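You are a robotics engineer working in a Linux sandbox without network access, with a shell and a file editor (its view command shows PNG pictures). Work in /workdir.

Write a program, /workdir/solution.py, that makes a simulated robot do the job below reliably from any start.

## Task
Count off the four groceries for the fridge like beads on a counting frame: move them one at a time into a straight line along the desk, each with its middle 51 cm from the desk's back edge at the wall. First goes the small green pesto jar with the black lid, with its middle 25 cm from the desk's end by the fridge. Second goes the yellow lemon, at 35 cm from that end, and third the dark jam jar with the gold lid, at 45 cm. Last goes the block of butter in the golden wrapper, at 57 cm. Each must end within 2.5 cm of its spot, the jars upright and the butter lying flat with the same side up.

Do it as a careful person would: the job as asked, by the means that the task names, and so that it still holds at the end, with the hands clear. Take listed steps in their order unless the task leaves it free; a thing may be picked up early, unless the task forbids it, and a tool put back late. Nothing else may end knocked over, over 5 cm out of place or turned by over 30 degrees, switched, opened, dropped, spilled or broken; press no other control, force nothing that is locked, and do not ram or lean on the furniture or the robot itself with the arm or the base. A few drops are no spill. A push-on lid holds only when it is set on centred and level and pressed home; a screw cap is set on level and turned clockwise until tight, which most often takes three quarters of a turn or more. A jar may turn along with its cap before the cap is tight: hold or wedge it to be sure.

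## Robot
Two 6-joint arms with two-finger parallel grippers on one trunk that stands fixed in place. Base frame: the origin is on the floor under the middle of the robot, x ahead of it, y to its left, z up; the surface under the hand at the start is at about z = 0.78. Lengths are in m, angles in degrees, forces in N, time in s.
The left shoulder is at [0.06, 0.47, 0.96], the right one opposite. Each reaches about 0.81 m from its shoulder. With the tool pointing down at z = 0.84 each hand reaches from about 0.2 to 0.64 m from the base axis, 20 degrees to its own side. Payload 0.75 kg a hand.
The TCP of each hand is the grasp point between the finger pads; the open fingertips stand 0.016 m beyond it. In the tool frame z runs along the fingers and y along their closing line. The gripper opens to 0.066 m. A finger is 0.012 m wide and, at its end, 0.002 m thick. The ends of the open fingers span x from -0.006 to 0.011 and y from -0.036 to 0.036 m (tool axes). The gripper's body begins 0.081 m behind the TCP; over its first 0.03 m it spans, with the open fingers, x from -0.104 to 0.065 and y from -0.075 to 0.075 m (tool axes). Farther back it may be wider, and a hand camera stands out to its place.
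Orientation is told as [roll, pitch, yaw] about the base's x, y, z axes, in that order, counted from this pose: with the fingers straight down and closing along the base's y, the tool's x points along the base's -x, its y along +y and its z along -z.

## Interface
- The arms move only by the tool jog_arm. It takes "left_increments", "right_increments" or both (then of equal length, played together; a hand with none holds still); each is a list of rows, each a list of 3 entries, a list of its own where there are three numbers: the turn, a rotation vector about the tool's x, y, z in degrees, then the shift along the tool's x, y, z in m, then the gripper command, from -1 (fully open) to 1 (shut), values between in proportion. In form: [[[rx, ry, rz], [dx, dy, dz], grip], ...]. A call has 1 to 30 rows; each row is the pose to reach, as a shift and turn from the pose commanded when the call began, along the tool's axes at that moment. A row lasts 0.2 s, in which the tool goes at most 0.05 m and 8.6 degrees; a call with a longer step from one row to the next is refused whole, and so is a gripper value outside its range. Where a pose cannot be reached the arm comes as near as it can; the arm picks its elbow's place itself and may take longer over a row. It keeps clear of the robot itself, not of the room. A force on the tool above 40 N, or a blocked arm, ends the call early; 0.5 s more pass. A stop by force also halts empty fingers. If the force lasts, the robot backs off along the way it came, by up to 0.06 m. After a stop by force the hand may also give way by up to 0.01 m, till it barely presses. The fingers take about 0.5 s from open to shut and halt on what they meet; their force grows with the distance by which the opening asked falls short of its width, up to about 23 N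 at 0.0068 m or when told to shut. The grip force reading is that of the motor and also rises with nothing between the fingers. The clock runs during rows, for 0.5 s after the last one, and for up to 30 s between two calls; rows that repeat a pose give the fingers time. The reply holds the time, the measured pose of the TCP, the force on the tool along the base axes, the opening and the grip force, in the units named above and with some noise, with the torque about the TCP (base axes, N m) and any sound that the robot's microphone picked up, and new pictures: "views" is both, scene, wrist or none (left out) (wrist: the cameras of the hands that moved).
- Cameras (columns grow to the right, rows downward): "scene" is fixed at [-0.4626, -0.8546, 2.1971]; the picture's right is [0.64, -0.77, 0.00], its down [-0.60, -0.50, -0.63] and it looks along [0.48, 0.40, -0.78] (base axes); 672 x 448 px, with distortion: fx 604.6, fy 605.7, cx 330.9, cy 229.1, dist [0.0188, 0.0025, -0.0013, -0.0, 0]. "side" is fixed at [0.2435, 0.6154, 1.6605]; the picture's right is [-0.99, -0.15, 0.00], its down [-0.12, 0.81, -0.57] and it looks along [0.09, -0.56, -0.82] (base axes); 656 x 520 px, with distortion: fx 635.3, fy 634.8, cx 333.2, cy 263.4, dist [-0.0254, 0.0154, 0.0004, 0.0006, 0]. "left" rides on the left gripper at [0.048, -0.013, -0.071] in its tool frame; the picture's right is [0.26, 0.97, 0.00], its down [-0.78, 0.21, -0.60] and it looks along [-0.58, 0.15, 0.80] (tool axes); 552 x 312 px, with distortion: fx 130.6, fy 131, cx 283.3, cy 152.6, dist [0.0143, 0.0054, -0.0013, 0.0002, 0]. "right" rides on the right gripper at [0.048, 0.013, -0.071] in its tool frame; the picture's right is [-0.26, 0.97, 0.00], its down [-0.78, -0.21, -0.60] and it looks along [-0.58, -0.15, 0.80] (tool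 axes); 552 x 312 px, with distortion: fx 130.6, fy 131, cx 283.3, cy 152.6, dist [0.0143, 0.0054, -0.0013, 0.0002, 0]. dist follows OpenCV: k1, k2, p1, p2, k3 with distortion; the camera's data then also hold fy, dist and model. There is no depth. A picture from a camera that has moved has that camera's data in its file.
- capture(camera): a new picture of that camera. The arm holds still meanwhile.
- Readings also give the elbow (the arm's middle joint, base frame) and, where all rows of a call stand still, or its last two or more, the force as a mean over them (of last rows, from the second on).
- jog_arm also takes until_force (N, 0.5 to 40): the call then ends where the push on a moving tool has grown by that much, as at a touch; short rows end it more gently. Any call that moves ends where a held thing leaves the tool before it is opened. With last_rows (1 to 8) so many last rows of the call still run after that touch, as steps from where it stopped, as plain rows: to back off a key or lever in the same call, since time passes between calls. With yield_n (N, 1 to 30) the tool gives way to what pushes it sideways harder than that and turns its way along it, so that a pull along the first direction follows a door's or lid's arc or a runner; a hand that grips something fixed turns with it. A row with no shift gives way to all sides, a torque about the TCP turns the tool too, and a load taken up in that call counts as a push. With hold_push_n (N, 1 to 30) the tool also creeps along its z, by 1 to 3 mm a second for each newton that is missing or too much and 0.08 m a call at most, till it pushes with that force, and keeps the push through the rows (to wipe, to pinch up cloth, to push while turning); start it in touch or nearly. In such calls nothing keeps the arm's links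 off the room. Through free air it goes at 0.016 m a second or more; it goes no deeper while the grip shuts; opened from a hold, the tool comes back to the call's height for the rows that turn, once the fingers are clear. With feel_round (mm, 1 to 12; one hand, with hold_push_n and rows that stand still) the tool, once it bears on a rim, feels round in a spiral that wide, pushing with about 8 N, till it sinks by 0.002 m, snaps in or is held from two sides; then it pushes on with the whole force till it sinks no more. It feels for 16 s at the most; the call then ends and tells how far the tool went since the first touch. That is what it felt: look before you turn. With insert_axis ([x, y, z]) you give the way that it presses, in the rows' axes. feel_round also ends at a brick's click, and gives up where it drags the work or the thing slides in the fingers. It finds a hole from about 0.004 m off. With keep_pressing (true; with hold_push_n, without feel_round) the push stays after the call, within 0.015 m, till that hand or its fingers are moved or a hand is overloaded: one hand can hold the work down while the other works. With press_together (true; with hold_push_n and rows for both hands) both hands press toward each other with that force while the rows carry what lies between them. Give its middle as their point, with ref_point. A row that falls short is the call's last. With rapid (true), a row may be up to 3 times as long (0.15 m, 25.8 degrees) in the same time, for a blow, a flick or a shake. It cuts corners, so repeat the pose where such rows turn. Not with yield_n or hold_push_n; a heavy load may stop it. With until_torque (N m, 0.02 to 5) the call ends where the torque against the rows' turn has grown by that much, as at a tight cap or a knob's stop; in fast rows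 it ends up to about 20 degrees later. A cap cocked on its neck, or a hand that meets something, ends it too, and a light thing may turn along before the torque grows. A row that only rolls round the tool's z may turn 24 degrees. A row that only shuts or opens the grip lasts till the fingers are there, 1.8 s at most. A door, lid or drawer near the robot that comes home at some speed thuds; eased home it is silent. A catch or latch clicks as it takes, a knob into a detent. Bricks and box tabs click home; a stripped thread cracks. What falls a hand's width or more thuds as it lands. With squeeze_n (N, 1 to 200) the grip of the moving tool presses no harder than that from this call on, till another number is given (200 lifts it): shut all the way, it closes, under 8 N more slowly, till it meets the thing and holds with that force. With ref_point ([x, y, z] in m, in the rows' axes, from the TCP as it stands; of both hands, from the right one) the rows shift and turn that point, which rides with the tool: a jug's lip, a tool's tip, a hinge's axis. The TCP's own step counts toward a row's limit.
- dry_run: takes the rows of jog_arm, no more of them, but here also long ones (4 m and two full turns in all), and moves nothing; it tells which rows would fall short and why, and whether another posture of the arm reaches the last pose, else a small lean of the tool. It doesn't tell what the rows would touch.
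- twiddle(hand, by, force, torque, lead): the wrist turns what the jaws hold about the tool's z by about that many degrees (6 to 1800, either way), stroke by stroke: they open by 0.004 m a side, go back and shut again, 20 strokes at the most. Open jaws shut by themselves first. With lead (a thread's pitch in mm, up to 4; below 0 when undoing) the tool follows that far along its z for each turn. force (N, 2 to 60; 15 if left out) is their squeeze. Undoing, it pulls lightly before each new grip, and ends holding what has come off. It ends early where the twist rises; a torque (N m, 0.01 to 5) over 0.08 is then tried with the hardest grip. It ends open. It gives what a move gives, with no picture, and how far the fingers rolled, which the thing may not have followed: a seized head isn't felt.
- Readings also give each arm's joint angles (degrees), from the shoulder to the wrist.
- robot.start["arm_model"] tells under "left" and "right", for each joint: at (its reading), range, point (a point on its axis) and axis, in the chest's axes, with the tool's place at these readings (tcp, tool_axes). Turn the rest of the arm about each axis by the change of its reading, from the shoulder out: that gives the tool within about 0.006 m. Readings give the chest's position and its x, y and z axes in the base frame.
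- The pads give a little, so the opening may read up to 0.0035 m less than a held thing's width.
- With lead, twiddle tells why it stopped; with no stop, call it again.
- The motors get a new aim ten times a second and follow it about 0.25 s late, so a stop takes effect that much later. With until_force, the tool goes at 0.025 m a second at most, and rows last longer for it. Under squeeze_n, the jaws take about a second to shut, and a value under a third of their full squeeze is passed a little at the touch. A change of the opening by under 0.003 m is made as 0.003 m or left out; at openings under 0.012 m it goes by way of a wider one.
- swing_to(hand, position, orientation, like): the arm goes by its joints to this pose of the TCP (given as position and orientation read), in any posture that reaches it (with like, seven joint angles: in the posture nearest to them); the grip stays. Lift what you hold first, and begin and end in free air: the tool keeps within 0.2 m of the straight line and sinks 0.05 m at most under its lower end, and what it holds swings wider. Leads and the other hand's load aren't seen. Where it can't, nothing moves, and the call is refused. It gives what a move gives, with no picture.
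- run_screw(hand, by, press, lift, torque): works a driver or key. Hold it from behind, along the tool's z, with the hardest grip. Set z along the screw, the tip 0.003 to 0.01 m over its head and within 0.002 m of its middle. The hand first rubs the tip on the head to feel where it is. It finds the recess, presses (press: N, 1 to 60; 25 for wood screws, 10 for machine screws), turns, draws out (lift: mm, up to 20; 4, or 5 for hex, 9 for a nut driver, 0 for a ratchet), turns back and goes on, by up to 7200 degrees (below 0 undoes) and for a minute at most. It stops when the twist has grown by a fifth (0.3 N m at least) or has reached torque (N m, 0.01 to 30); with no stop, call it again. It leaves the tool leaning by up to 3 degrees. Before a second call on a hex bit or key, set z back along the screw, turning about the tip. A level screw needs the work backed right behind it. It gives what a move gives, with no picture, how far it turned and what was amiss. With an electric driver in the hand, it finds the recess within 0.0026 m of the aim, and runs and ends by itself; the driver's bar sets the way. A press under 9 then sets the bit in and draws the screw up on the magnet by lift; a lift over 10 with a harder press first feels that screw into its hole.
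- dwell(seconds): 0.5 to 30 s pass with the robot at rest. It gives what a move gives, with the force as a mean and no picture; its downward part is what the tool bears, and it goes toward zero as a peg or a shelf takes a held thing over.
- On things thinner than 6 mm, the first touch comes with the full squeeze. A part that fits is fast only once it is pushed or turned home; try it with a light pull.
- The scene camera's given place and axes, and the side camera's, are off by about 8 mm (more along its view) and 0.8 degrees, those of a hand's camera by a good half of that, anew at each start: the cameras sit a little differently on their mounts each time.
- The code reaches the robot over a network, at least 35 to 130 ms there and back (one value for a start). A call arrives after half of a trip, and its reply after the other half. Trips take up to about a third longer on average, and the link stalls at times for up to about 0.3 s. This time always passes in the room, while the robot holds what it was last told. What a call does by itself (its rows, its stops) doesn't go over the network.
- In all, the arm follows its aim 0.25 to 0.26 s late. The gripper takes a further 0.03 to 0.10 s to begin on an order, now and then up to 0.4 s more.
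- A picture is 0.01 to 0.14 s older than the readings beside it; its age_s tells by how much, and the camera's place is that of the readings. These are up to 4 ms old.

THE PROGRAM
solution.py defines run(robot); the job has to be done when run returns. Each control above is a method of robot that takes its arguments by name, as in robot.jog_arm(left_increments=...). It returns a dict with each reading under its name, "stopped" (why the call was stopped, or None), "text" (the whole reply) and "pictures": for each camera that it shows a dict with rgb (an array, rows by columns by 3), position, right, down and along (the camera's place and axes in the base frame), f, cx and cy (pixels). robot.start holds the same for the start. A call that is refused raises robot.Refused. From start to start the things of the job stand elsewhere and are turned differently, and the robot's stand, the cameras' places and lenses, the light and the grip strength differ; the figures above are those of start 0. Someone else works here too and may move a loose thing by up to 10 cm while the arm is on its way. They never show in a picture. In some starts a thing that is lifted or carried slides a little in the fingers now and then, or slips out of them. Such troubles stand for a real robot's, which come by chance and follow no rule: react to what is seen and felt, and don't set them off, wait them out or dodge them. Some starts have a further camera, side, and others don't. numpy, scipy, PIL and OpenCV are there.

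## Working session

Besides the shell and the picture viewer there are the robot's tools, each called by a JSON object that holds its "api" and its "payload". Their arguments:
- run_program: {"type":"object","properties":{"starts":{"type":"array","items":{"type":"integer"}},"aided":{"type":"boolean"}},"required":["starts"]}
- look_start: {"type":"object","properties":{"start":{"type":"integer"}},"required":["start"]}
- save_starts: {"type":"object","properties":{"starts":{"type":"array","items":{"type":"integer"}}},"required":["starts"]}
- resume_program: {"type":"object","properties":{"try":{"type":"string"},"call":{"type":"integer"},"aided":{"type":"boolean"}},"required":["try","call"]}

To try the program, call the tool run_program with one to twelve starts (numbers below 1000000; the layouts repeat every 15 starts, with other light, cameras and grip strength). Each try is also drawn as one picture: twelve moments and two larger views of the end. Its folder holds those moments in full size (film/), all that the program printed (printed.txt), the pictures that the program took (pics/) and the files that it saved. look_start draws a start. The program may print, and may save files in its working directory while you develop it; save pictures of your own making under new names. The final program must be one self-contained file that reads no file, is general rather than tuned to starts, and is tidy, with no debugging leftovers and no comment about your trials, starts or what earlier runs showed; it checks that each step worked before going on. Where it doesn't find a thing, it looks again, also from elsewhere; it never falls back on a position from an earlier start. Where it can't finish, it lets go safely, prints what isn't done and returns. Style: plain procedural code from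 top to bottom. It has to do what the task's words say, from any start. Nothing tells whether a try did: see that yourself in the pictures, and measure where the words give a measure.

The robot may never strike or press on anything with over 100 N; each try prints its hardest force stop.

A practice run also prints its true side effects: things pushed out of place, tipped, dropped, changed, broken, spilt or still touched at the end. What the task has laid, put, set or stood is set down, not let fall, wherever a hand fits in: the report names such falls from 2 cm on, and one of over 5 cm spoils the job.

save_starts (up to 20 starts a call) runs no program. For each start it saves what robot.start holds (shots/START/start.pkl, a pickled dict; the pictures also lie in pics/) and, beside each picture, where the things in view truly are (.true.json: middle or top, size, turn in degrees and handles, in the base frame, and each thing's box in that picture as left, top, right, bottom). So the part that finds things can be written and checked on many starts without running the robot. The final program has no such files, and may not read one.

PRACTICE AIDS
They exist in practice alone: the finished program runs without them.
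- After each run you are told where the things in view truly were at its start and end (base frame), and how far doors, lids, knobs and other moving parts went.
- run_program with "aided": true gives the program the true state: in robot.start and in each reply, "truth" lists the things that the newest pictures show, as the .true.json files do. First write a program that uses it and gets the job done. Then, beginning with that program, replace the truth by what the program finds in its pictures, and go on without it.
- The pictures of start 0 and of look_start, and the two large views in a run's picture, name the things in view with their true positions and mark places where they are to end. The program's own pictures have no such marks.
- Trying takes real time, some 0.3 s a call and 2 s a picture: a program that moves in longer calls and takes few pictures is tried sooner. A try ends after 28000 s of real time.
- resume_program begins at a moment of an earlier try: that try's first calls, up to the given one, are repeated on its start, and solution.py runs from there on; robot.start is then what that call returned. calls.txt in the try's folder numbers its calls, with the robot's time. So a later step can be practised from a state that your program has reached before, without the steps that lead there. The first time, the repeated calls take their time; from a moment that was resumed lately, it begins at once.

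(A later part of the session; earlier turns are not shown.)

{"api": "run_program", "payload": {"starts": [1005,2011,3002,4008,5014,6005,7011,8002,9008,10014,11005,12011]}}

```text
start 1005: the program ran to its end; ended at 307 s after 282 calls; force stops 0; side effects: none; picture: runs/015_start1005/film.png
truly, at the start (base frame, m): green pesto jar middle [0.305, 0.05, 0.823], turned -168.0 degrees; desk top fridge end top [0.54, -0.04, 0.78], turned -90.0 degrees; lemon middle [0.286, -0.086, 0.808]; blueberry jam jar middle [0.595, -0.063, 0.831], turned -30.0 degrees; butter pack middle [0.292, -0.403, 0.8], turned 0.0 degrees; lid middle [0.305, 0.05, 0.863], turned -168.0 degrees; lid middle [0.595, -0.063, 0.879], turned -30.0 degrees; wide desk drawer middle [0.402, -0.026, 0.67], slid to 0.0 (shut 0.0, open 0.34)
truly, at the end (base frame, m): green pesto jar middle [0.389, 0.121, 0.823], turned -153.0 degrees; desk top fridge end top [0.54, -0.04, 0.78], turned -90.0 degrees; lemon middle [0.393, 0.026, 0.808]; blueberry jam jar middle [0.386, -0.081, 0.831], turned -19.0 degrees; butter pack middle [0.392, -0.195, 0.8], turned 29.0 degrees; lid middle [0.58, -0.8, 0.978], turned -82.0 degrees; lid middle [0.389, 0.121, 0.863], turned -153.0 degrees; plum drink bottle middle [0.58, -0.8, 0.881], turned -82.0 degrees; top desk drawer middle [0.406, -0.619, 0.672], slid to 0.0 (shut 0.0, open 0.34); short glass middle [0.53, -0.91, 0.816], turned -65.0 degrees; blue rag middle [0.593, -0.571, 0.804], its own corners [[0.584, -0.534, 0.783], [0.534, -0.636, 0.783], [0.665, -0.615, 0.786], [0.567, -0.463, 0.783]], 31% lying open
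truly, parts that move: wide desk drawer slides from 0 (shut) to 340 (open) mm: 0 at the start, 0 to 0 on the way, 0 at the end; top desk drawer slides from 0 (shut) to 340 (open) mm: 0 at the start, 0 to 0 on the way, 0 at the end
Done: the pesto jar is 0.2 cm from its spot.
Done: the lemon is 0.5 cm from its spot.
Done: the jam jar is 0.5 cm from its spot.
Done: the butter is 0.3 cm from its spot.

start 2011: the program ran to its end; ended at 271 s after 268 calls; force stops 0; side effects: none; picture: runs/015_start2011/film.png
truly, at the start (base frame, m): green pesto jar middle [0.299, 0.068, 0.823], turned -166.0 degrees; desk top fridge end top [0.54, 0.01, 0.78], turned -90.0 degrees; lemon middle [0.221, -0.151, 0.808]; blueberry jam jar middle [0.518, -0.22, 0.831], turned 85.0 degrees; butter pack middle [0.332, -0.262, 0.8], turned 0.0 degrees; lid middle [0.299, 0.068, 0.863], turned -166.0 degrees; lid middle [0.518, -0.22, 0.879], turned 85.0 degrees; wide desk drawer middle [0.402, 0.024, 0.67], slid to 0.0 (shut 0.0, open 0.34); blue rag middle [0.593, -0.521, 0.804], its own corners [[0.584, -0.484, 0.783], [0.534, -0.586, 0.783], [0.665, -0.565, 0.786], [0.567, -0.412, 0.783]], 31% lying open
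truly, at the end (base frame, m): green pesto jar middle [0.392, 0.173, 0.823], turned -150.0 degrees; desk top fridge end top [0.54, 0.01, 0.78], turned -90.0 degrees; lemon middle [0.389, 0.081, 0.808]; blueberry jam jar middle [0.39, -0.021, 0.831], turned 100.0 degrees; butter pack middle [0.393, -0.143, 0.8], turned 16.0 degrees; lid middle [0.392, 0.173, 0.863], turned -150.0 degrees; lid middle [0.58, -0.75, 0.978], turned -82.0 degrees; plum drink bottle middle [0.58, -0.75, 0.881], turned -82.0 degrees; short glass middle [0.53, -0.86, 0.816], turned -65.0 degrees; top desk drawer middle [0.406, -0.569, 0.672], slid to 0.0 (shut 0.0, open 0.34); green rag middle [0.321, -1.051, 0.787], its own corners [[0.214, -0.979, 0.783], [0.217, -0.994, 0.79], [0.394, -0.96, 0.79], [0.393, -0.957, 0.783]], 53% lying open
truly, parts that move: wide desk drawer slides from 0 (shut) to 340 (open) mm: 0 at the start, 0 to 0 on the way, 0 at the end; top desk drawer slides from 0 (shut) to 340 (open) mm: 0 at the start, 0 to 0 on the way, 0 at the end
Done: the pesto jar is 0.1 cm from its spot.
Done: the lemon is 0.9 cm from its spot.
Done: the jam jar is 0.5 cm from its spot.
Done: the butter is 0.2 cm from its spot.

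start 3002: the program ran to its end; ended at 279 s after 268 calls; force stops 0; side effects: none; picture: runs/015_start3002/film.png
truly, at the start (base frame, m): green pesto jar middle [0.367, -0.125, 0.823], turned -73.0 degrees; desk top fridge end top [0.54, -0.09, 0.78], turned -90.0 degrees; lemon middle [0.232, -0.156, 0.808]; blueberry jam jar middle [0.501, -0.238, 0.831], turned 145.0 degrees; butter pack middle [0.267, -0.318, 0.8], turned 0.0 degrees; lid middle [0.367, -0.125, 0.863], turned -73.0 degrees; lid middle [0.501, -0.238, 0.879], turned 145.0 degrees; blue rag middle [0.593, -0.621, 0.804], its own corners [[0.584, -0.584, 0.783], [0.534, -0.686, 0.783], [0.665, -0.665, 0.786], [0.567, -0.512, 0.783]], 31% lying open
truly, at the end (base frame, m): green pesto jar middle [0.391, 0.071, 0.823], turned -59.0 degrees; desk top fridge end top [0.54, -0.09, 0.78], turned -90.0 degrees; lemon middle [0.393, -0.028, 0.808]; blueberry jam jar middle [0.392, -0.123, 0.831], turned 160.0 degrees; butter pack middle [0.391, -0.249, 0.8], turned 1.0 degrees; lid middle [0.58, -0.85, 0.978], turned -82.0 degrees; lid middle [0.391, 0.071, 0.863], turned -59.0 degrees; top desk drawer middle [0.406, -0.669, 0.672], slid to 0.0 (shut 0.0, open 0.34); plum drink bottle middle [0.58, -0.85, 0.881], turned -82.0 degrees; blue rag middle [0.593, -0.621, 0.804], its own corners [[0.584, -0.584, 0.783], [0.534, -0.686, 0.783], [0.665, -0.665, 0.786], [0.567, -0.512, 0.783]], 31% lying open
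truly, parts that move: top desk drawer slides from 0 (shut) to 340 (open) mm: 0 at the start, 0 to 0 on the way, 0 at the end
Done: the pesto jar is 0.2 cm from its spot.
Done: the lemon is 0.4 cm from its spot.
Done: the jam jar is 0.7 cm from its spot.
Done: the butter is 0.1 cm from its spot.

start 4008: the program ran to its end; ended at 274 s after 262 calls; force stops 0; side effects: none; picture: runs/015_start4008/film.png
truly, at the start (base frame, m): green pesto jar middle [0.276, 0.017, 0.823], turned 71.0 degrees; desk top fridge end top [0.54, -0.04, 0.78], turned -90.0 degrees; lemon middle [0.412, -0.152, 0.808]; blueberry jam jar middle [0.54, -0.135, 0.831], turned -88.0 degrees; butter pack middle [0.423, -0.293, 0.8], turned 0.0 degrees; lid middle [0.276, 0.017, 0.863], turned 71.0 degrees; lid middle [0.54, -0.135, 0.879], turned -88.0 degrees; wide desk drawer middle [0.402, -0.026, 0.67], slid to 0.0 (shut 0.0, open 0.34); blue rag middle [0.593, -0.571, 0.804], its own corners [[0.584, -0.534, 0.783], [0.534, -0.636, 0.783], [0.665, -0.615, 0.786], [0.567, -0.463, 0.783]], 31% lying open
truly, at the end (base frame, m): green pesto jar middle [0.393, 0.121, 0.823], turned 85.0 degrees; desk top fridge end top [0.54, -0.04, 0.78], turned -90.0 degrees; lemon middle [0.394, 0.017, 0.808]; blueberry jam jar middle [0.396, -0.089, 0.831], turned -88.0 degrees; butter pack middle [0.393, -0.2, 0.8], turned 29.0 degrees; lid middle [0.58, -0.8, 0.978], turned -82.0 degrees; lid middle [0.393, 0.121, 0.863], turned 85.0 degrees; plum drink bottle middle [0.58, -0.8, 0.881], turned -82.0 degrees; top desk drawer middle [0.406, -0.619, 0.672], slid to 0.0 (shut 0.0, open 0.34); blue rag middle [0.593, -0.571, 0.804], its own corners [[0.584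, -0.534, 0.783], [0.534, -0.636, 0.783], [0.665, -0.615, 0.786], [0.567, -0.463, 0.783]], 31% lying open; short glass middle [0.53, -0.91, 0.816], turned -65.0 degrees
truly, parts that move: wide desk drawer slides from 0 (shut) to 340 (open) mm: 0 at the start, 0 to 0 on the way, 0 at the end; top desk drawer slides from 0 (shut) to 340 (open) mm: 0 at the start, 0 to 0 on the way, 0 at the end
Done: the pesto jar is 0.2 cm from its spot.
Done: the lemon is 0.5 cm from its spot.
Done: the jam jar is 1.2 cm from its spot.
Done: the butter is 0.3 cm from its spot.

start 5014: the program ran to its end; ended at 314 s after 307 calls; force stops 0; side effects: none; picture: runs/015_start5014/film.png
truly, at the start (base frame, m): green pesto jar middle [0.299, -0.079, 0.823], turned -83.0 degrees; desk top fridge end top [0.54, -0.09, 0.78], turned -90.0 degrees; lemon middle [0.219, -0.148, 0.808]; blueberry jam jar middle [0.442, -0.218, 0.831], turned -130.0 degrees; butter pack middle [0.268, -0.416, 0.8], turned 0.0 degrees; lid middle [0.299, -0.079, 0.863], turned -83.0 degrees; lid middle [0.442, -0.218, 0.879], turned -131.0 degrees; wide desk drawer middle [0.402, -0.076, 0.67], slid to 0.0 (shut 0.0, open 0.34); blue rag middle [0.593, -0.621, 0.804], its own corners [[0.584, -0.584, 0.783], [0.534, -0.686, 0.783], [0.665, -0.665, 0.786], [0.567, -0.512, 0.783]], 31% lying open; top desk drawer middle [0.406, -0.669, 0.672], slid to 0.0 (shut 0.0, open 0.34); lid middle [0.58, -0.85, 0.978], turned -82.0 degrees
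truly, at the end (base frame, m): green pesto jar middle [0.394, 0.073, 0.823], turned -83.0 degrees; desk top fridge end top [0.54, -0.09, 0.78], turned -90.0 degrees; lemon middle [0.392, -0.032, 0.808]; blueberry jam jar middle [0.393, -0.133, 0.831], turned -143.0 degrees; butter pack middle [0.391, -0.252, 0.8], turned 45.0 degrees; lid middle [0.58, -0.85, 0.978], turned -82.0 degrees; top desk drawer middle [0.406, -0.669, 0.672], slid to 0.0 (shut 0.0, open 0.34); plum drink bottle middle [0.58, -0.85, 0.881], turned -82.0 degrees; lid middle [0.394, 0.073, 0.863], turned -83.0 degrees; blue rag middle [0.593, -0.621, 0.804], its own corners [[0.584, -0.584, 0.783], [0.534, -0.686, 0.783], [0.665, -0.665, 0.786], [0.567, -0.512, 0.783]], 31% lying open
truly, parts that move: wide desk drawer slides from 0 (shut) to 340 (open) mm: 0 at the start, 0 to 0 on the way, 0 at the end; top desk drawer slides from 0 (shut) to 340 (open) mm: 0 at the start, 0 to 0 on the way, 0 at the end
Done: the pesto jar is 0.4 cm from its spot.
Done: the lemon is 0.3 cm from its spot.
Done: the jam jar is 0.5 cm from its spot.
Done: the butter is 0.5 cm from its spot.

start 6005: the program ran to its end; ended at 295 s after 279 calls; force stops 0; side effects: none; picture: runs/015_start6005/film.png
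truly, at the start (base frame, m): green pesto jar middle [0.321, 0.029, 0.823], turned 52.0 degrees; desk top fridge end top [0.59, 0.01, 0.78], turned -90.0 degrees; lemon middle [0.359, -0.165, 0.808]; blueberry jam jar middle [0.456, -0.094, 0.831], turned -65.0 degrees; butter pack middle [0.377, -0.316, 0.8], turned 0.0 degrees; lid middle [0.321, 0.029, 0.863], turned 52.0 degrees; lid middle [0.456, -0.094, 0.879], turned -65.0 degrees; wide desk drawer middle [0.452, 0.024, 0.67], slid to 0.0 (shut 0.0, open 0.34)
truly, at the end (base frame, m): green pesto jar middle [0.44, 0.167, 0.823], turned 67.0 degrees; desk top fridge end top [0.59, 0.01, 0.78], turned -90.0 degrees; lemon middle [0.434, 0.071, 0.808]; blueberry jam jar middle [0.44, -0.026, 0.831], turned -66.0 degrees; butter pack middle [0.44, -0.148, 0.8], turned 30.0 degrees; lid middle [0.44, 0.167, 0.863], turned 67.0 degrees; lid middle [0.63, -0.75, 0.978], turned -82.0 degrees; plum drink bottle middle [0.63, -0.75, 0.881], turned -82.0 degrees; short glass middle [0.58, -0.86, 0.816], turned -65.0 degrees
truly, parts that move: wide desk drawer slides from 0 (shut) to 340 (open) mm: 0 at the start, 0 to 0 on the way, 0 at the end; top desk drawer slides from 0 (shut) to 340 (open) mm: 0 at the start, 0 to 0 on the way, 0 at the end; middle desk drawer slides from 0 (shut) to 340 (open) mm: 0 at the start, 0 to 0 on the way, 0 at the end
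Done: the pesto jar is 0.4 cm from its spot.
Done: the lemon is 0.7 cm from its spot.
Done: the jam jar is 0.2 cm from its spot.
Done: the butter is 0.1 cm from its spot.

start 7011: the program ran to its end; ended at 316 s after 290 calls; force stops 0; side effects: none; picture: runs/015_start7011/film.png
truly, at the start (base frame, m): green pesto jar middle [0.274, 0.035, 0.823], turned 45.0 degrees; desk top fridge end top [0.54, 0.01, 0.78], turned -90.0 degrees; lemon middle [0.242, -0.122, 0.808]; blueberry jam jar middle [0.481, -0.181, 0.831], turned 128.0 degrees; butter pack middle [0.267, -0.352, 0.8], turned 0.0 degrees; lid middle [0.274, 0.035, 0.863], turned 45.0 degrees; lid middle [0.481, -0.181, 0.879], turned 128.0 degrees; blue rag middle [0.593, -0.521, 0.804], its own corners [[0.584, -0.484, 0.783], [0.534, -0.586, 0.783], [0.665, -0.565, 0.786], [0.567, -0.413, 0.783]], 31% lying open; wide desk drawer middle [0.402, 0.024, 0.67], slid to 0.0 (shut 0.0, open 0.34); top desk drawer middle [0.406, -0.569, 0.672], slid to 0.0 (shut 0.0, open 0.34)
truly, at the end (base frame, m): green pesto jar middle [0.398, 0.175, 0.823], turned 59.0 degrees; desk top fridge end top [0.54, 0.01, 0.78], turned -90.0 degrees; lemon middle [0.394, 0.07, 0.808]; blueberry jam jar middle [0.395, -0.029, 0.831], turned 144.0 degrees; butter pack middle [0.399, -0.148, 0.8], turned 29.0 degrees; lid middle [0.398, 0.175, 0.863], turned 59.0 degrees; lid middle [0.58, -0.75, 0.978], turned -82.0 degrees; plum drink bottle middle [0.58, -0.75, 0.881], turned -82.0 degrees; short glass middle [0.53, -0.86, 0.816], turned -65.0 degrees; top desk drawer middle [0.406, -0.569, 0.672], slid to 0.0 (shut 0.0, open 0.34)
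truly, parts that move: wide desk drawer slides from 0 (shut) to 340 (open) mm: 0 at the start, 0 to 0 on the way, 0 at the end; top desk drawer slides from 0 (shut) to 340 (open) mm: 0 at the start, 0 to 0 on the way, 0 at the end
Done: the pesto jar is 0.5 cm from its spot.
Done: the lemon is 0.3 cm from its spot.
Done: the jam jar is 0.4 cm from its spot.
Done: the butter is 0.6 cm from its spot.

start 8002: the program ran to its end; ended at 255 s after 251 calls; force stops 0; side effects: none; picture: runs/015_start8002/film.png
truly, at the start (base frame, m): green pesto jar middle [0.318, 0.058, 0.823], turned 3.0 degrees; desk top fridge end top [0.54, -0.09, 0.78], turned -90.0 degrees; lemon middle [0.352, -0.167, 0.808]; blueberry jam jar middle [0.454, -0.27, 0.831], turned 103.0 degrees; butter pack middle [0.32, -0.351, 0.8], turned 0.0 degrees; lid middle [0.318, 0.058, 0.863], turned 3.0 degrees; lid middle [0.454, -0.27, 0.879], turned 103.0 degrees; wide desk drawer middle [0.402, -0.076, 0.67], slid to 0.0 (shut 0.0, open 0.34); blue rag middle [0.593, -0.621, 0.804], its own corners [[0.584, -0.584, 0.783], [0.534, -0.686, 0.783], [0.665, -0.665, 0.786], [0.567, -0.512, 0.783]], 31% lying open
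truly, at the end (base frame, m): green pesto jar middle [0.395, 0.072, 0.823], turned 4.0 degrees; desk top fridge end top [0.54, -0.09, 0.78], turned -90.0 degrees; lemon middle [0.394, -0.027, 0.808]; blueberry jam jar middle [0.395, -0.13, 0.831], turned 119.0 degrees; butter pack middle [0.394, -0.247, 0.8], turned 27.0 degrees; lid middle [0.58, -0.85, 0.978], turned -82.0 degrees; top desk drawer middle [0.406, -0.669, 0.672], slid to 0.0 (shut 0.0, open 0.34); plum drink bottle middle [0.58, -0.85, 0.881], turned -82.0 degrees; lid middle [0.395, 0.072, 0.863], turned 4.0 degrees; blue rag middle [0.593, -0.621, 0.804], its own corners [[0.584, -0.584, 0.783], [0.534, -0.686, 0.783], [0.665, -0.665, 0.786], [0.567, -0.512, 0.783]], 31% lying open
truly, parts that move: wide desk drawer slides from 0 (shut) to 340 (open) mm: 0 at the start, 0 to 0 on the way, 0 at the end; top desk drawer slides from 0 (shut) to 340 (open) mm: 0 at the start, 0 to 0 on the way, 0 at the end
Done: the pesto jar is 0.4 cm from its spot.
Done: the lemon is 0.2 cm from its spot.
Done: the jam jar is 0.4 cm from its spot.
Done: the butter is 0.2 cm from its spot.

start 9008: the program ran to its end; ended at 275 s after 270 calls; force stops 0; side effects: none; picture: runs/015_start9008/film.png
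truly, at the start (base frame, m): green pesto jar middle [0.324, 0.059, 0.823], turned 46.0 degrees; desk top fridge end top [0.54, -0.04, 0.78], turned -90.0 degrees; lemon middle [0.331, -0.05, 0.808]; blueberry jam jar middle [0.617, -0.156, 0.831], turned 132.0 degrees; butter pack middle [0.392, -0.345, 0.8], turned 0.0 degrees; lid middle [0.324, 0.059, 0.863], turned 46.0 degrees; lid middle [0.617, -0.156, 0.879], turned 132.0 degrees; wide desk drawer middle [0.402, -0.026, 0.67], slid to 0.0 (shut 0.0, open 0.34); blue rag middle [0.593, -0.571, 0.804], its own corners [[0.584, -0.534, 0.783], [0.534, -0.636, 0.783], [0.665, -0.615, 0.786], [0.567, -0.462, 0.783]], 31% lying open
truly, at the end (base frame, m): green pesto jar middle [0.391, 0.123, 0.823], turned 60.0 degrees; desk top fridge end top [0.54, -0.04, 0.78], turned -90.0 degrees; lemon middle [0.392, 0.024, 0.808]; blueberry jam jar middle [0.39, -0.08, 0.831], turned -178.0 degrees; butter pack middle [0.391, -0.196, 0.8], turned 31.0 degrees; lid middle [0.58, -0.8, 0.978], turned -82.0 degrees; lid middle [0.391, 0.123, 0.863], turned 60.0 degrees; plum drink bottle middle [0.58, -0.8, 0.881], turned -82.0 degrees; top desk drawer middle [0.406, -0.619, 0.672], slid to 0.0 (shut 0.0, open 0.34); short glass middle [0.53, -0.91, 0.816], turned -65.0 degrees
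truly, parts that move: wide desk drawer slides from 0 (shut) to 340 (open) mm: 0 at the start, 0 to 0 on the way, 0 at the end; top desk drawer slides from 0 (shut) to 340 (open) mm: 0 at the start, 0 to 0 on the way, 0 at the end
Done: the pesto jar is 0.1 cm from its spot.
Done: the lemon is 0.2 cm from its spot.
Done: the jam jar is 0.4 cm from its spot.
Done: the butter is 0.1 cm from its spot.

start 10014: the program ran to its end; ended at 270 s after 265 calls; force stops 0; side effects: none; picture: runs/015_start10014/film.png
truly, at the start (base frame, m): green pesto jar middle [0.327, -0.02, 0.823], turned -5.0 degrees; desk top fridge end top [0.54, -0.04, 0.78], turned -90.0 degrees; lemon middle [0.33, -0.131, 0.808]; blueberry jam jar middle [0.478, -0.086, 0.831], turned 91.0 degrees; butter pack middle [0.301, -0.289, 0.8], turned 0.0 degrees; lid middle [0.327, -0.02, 0.863], turned -5.0 degrees; lid middle [0.478, -0.086, 0.879], turned 91.0 degrees
truly, at the end (base frame, m): green pesto jar middle [0.398, 0.134, 0.823], turned 10.0 degrees; desk top fridge end top [0.54, -0.04, 0.78], turned -90.0 degrees; lemon middle [0.398, 0.026, 0.808]; blueberry jam jar middle [0.391, -0.077, 0.831], turned 91.0 degrees; butter pack middle [0.394, -0.195, 0.8], turned 30.0 degrees; lid middle [0.58, -0.8, 0.978], turned -82.0 degrees; lid middle [0.398, 0.134, 0.863], turned 10.0 degrees; plum drink bottle middle [0.58, -0.8, 0.881], turned -82.0 degrees; top desk drawer middle [0.406, -0.619, 0.672], slid to 0.0 (shut 0.0, open 0.34); short glass middle [0.53, -0.91, 0.816], turned -65.0 degrees; blue rag middle [0.593, -0.571, 0.804], its own corners [[0.584, -0.534, 0.783], [0.534, -0.636, 0.783], [0.665, -0.615, 0.786], [0.567, -0.463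, 0.783]], 31% lying open
truly, parts that move: top desk drawer slides from 0 (shut) to 340 (open) mm: 0 at the start, 0 to 0 on the way, 0 at the end
Done: the pesto jar is 1.3 cm from its spot.
Done: the lemon is 0.5 cm from its spot.
Done: the jam jar is 0.5 cm from its spot.
Done: the butter is 0.1 cm from its spot.

start 11005: the program ran to its end; ended at 312 s after 284 calls; force stops 0; side effects: none; picture: runs/015_start11005/film.png
truly, at the start (base frame, m): green pesto jar middle [0.418, -0.073, 0.823], turned 92.0 degrees; desk top fridge end top [0.59, -0.04, 0.78], turned -90.0 degrees; lemon middle [0.428, -0.218, 0.808]; blueberry jam jar middle [0.606, -0.212, 0.831], turned 24.0 degrees; butter pack middle [0.376, -0.312, 0.8], turned 0.0 degrees; lid middle [0.418, -0.073, 0.863], turned 92.0 degrees; lid middle [0.606, -0.212, 0.879], turned 24.0 degrees; wide desk drawer middle [0.452, -0.026, 0.67], slid to 0.0 (shut 0.0, open 0.34); blue rag middle [0.643, -0.571, 0.804], its own corners [[0.634, -0.534, 0.783], [0.584, -0.636, 0.783], [0.715, -0.615, 0.786], [0.617, -0.462, 0.783]], 31% lying open
truly, at the end (base frame, m): green pesto jar middle [0.437, 0.124, 0.823], turned 122.0 degrees; desk top fridge end top [0.59, -0.04, 0.78], turned -90.0 degrees; lemon middle [0.439, 0.022, 0.808]; blueberry jam jar middle [0.437, -0.08, 0.831], turned 54.0 degrees; butter pack middle [0.444, -0.197, 0.8], turned 29.0 degrees; lid middle [0.437, 0.124, 0.863], turned 122.0 degrees; lid middle [0.63, -0.8, 0.978], turned -82.0 degrees; top desk drawer middle [0.456, -0.619, 0.672], slid to 0.0 (shut 0.0, open 0.34); plum drink bottle middle [0.63, -0.8, 0.881], turned -82.0 degrees
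truly, parts that move: wide desk drawer slides from 0 (shut) to 340 (open) mm: 0 at the start, 0 to 0 on the way, 0 at the end; top desk drawer slides from 0 (shut) to 340 (open) mm: 0 at the start, 0 to 0 on the way, 0 at the end
Done: the pesto jar is 0.5 cm from its spot.
Done: the lemon is 0.3 cm from its spot.
Done: the jam jar is 0.5 cm from its spot.
Done: the butter is 0.2 cm from its spot.

start 12011: the program ran to its end; ended at 281 s after 263 calls; force stops 0; side effects: none; picture: runs/015_start12011/film.png
truly, at the start (base frame, m): green pesto jar middle [0.461, -0.077, 0.823], turned -129.0 degrees; desk top fridge end top [0.59, -0.09, 0.78], turned -90.0 degrees; lemon middle [0.459, -0.207, 0.808]; blueberry jam jar middle [0.602, -0.279, 0.831], turned 143.0 degrees; butter pack middle [0.414, -0.374, 0.8], turned 0.0 degrees; lid middle [0.461, -0.077, 0.863], turned -129.0 degrees; lid middle [0.602, -0.279, 0.879], turned 143.0 degrees; wide desk drawer middle [0.452, -0.076, 0.67], slid to 0.0 (shut 0.0, open 0.34)
truly, at the end (base frame, m): green pesto jar middle [0.441, 0.078, 0.823], turned -144.0 degrees; desk top fridge end top [0.59, -0.09, 0.78], turned -90.0 degrees; lemon middle [0.444, -0.023, 0.808]; blueberry jam jar middle [0.439, -0.123, 0.831], turned 158.0 degrees; butter pack middle [0.445, -0.245, 0.8], turned 28.0 degrees; lid middle [0.441, 0.078, 0.863], turned -144.0 degrees; lid middle [0.63, -0.85, 0.978], turned -82.0 degrees; top desk drawer middle [0.456, -0.669, 0.672], slid to 0.0 (shut 0.0, open 0.34)
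truly, parts that move: wide desk drawer slides from 0 (shut) to 340 (open) mm: 0 at the start, 0 to 0 on the way, 0 at the end; top desk drawer slides from 0 (shut) to 340 (open) mm: 0 at the start, 0 to 0 on the way, 0 at the end
Done: the pesto jar is 0.5 cm from its spot.
Done: the lemon is 0.5 cm from its spot.
Done: the jam jar is 0.5 cm from its spot.
Done: the butter is 0.2 cm from its spot.
```

```bash
cd /workdir; cmp solution.py dev/final_v1.py && echo same; ls runs | tail -20; ls runs/015_start5014; wc -l runs/015_start*/calls.txt; for d in runs/015_start*; do echo == $d; cat $d/printed.txt; done
```

```text
same
013_start8
014_start12
014_start14
014_start2
014_start5
014_start6
014_start7
014_start9
015_start10014
015_start1005
015_start11005
015_start12011
015_start2011
015_start3002
015_start4008
015_start5014
015_start6005
015_start7011
015_start8002
015_start9008
calls.txt
film
film.png
pics
printed.txt
solution.py
  265 runs/015_start10014/calls.txt
  282 runs/015_start1005/calls.txt
  284 runs/015_start11005/calls.txt
  263 runs/015_start12011/calls.txt
  268 runs/015_start2011/calls.txt
  268 runs/015_start3002/calls.txt
  262 runs/015_start4008/calls.txt
  307 runs/015_start5014/calls.txt
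  279 runs/015_start6005/calls.txt
  290 runs/015_start7011/calls.txt
  251 runs/015_start8002/calls.txt
  270 runs/015_start9008/calls.txt
 3289 total
== runs/015_start10014
Done: the pesto jar is 1.3 cm from its spot.
Done: the lemon is 0.5 cm from its spot.
Done: the jam jar is 0.5 cm from its spot.
Done: the butter is 0.1 cm from its spot.
== runs/015_start1005
Done: the pesto jar is 0.2 cm from its spot.
Done: the lemon is 0.5 cm from its spot.
Done: the jam jar is 0.5 cm from its spot.
Done: the butter is 0.3 cm from its spot.
== runs/015_start11005
Done: the pesto jar is 0.5 cm from its spot.
Done: the lemon is 0.3 cm from its spot.
Done: the jam jar is 0.5 cm from its spot.
Done: the butter is 0.2 cm from its spot.
== runs/015_start12011
Done: the pesto jar is 0.5 cm from its spot.
Done: the lemon is 0.5 cm from its spot.
Done: the jam jar is 0.5 cm from its spot.
Done: the butter is 0.2 cm from its spot.
== runs/015_start2011
Done: the pesto jar is 0.1 cm from its spot.
Done: the lemon is 0.9 cm from its spot.
Done: the jam jar is 0.5 cm from its spot.
Done: the butter is 0.2 cm from its spot.
== runs/015_start3002
Done: the pesto jar is 0.2 cm from its spot.
Done: the lemon is 0.4 cm from its spot.
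Done: the jam jar is 0.7 cm from its spot.
Done: the butter is 0.1 cm from its spot.
== runs/015_start4008
Done: the pesto jar is 0.2 cm from its spot.
Done: the lemon is 0.5 cm from its spot.
Done: the jam jar is 1.2 cm from its spot.
Done: the butter is 0.3 cm from its spot.
== runs/015_start5014
Done: the pesto jar is 0.4 cm from its spot.
Done: the lemon is 0.3 cm from its spot.
Done: the jam jar is 0.5 cm from its spot.
Done: the butter is 0.5 cm from its spot.
== runs/015_start6005
Done: the pesto jar is 0.4 cm from its spot.
Done: the lemon is 0.7 cm from its spot.
Done: the jam jar is 0.2 cm from its spot.
Done: the butter is 0.1 cm from its spot.
== runs/015_start7011
Done: the pesto jar is 0.5 cm from its spot.
Done: the lemon is 0.3 cm from its spot.
Done: the jam jar is 0.4 cm from its spot.
Done: the butter is 0.6 cm from its spot.
== runs/015_start8002
Done: the pesto jar is 0.4 cm from its spot.
Done: the lemon is 0.2 cm from its spot.
Done: the jam jar is 0.4 cm from its spot.
Done: the butter is 0.2 cm from its spot.
== runs/015_start9008
Done: the pesto jar is 0.1 cm from its spot.
Done: the lemon is 0.2 cm from its spot.
Done: the jam jar is 0.4 cm from its spot.
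Done: the butter is 0.1 cm from its spot.
```

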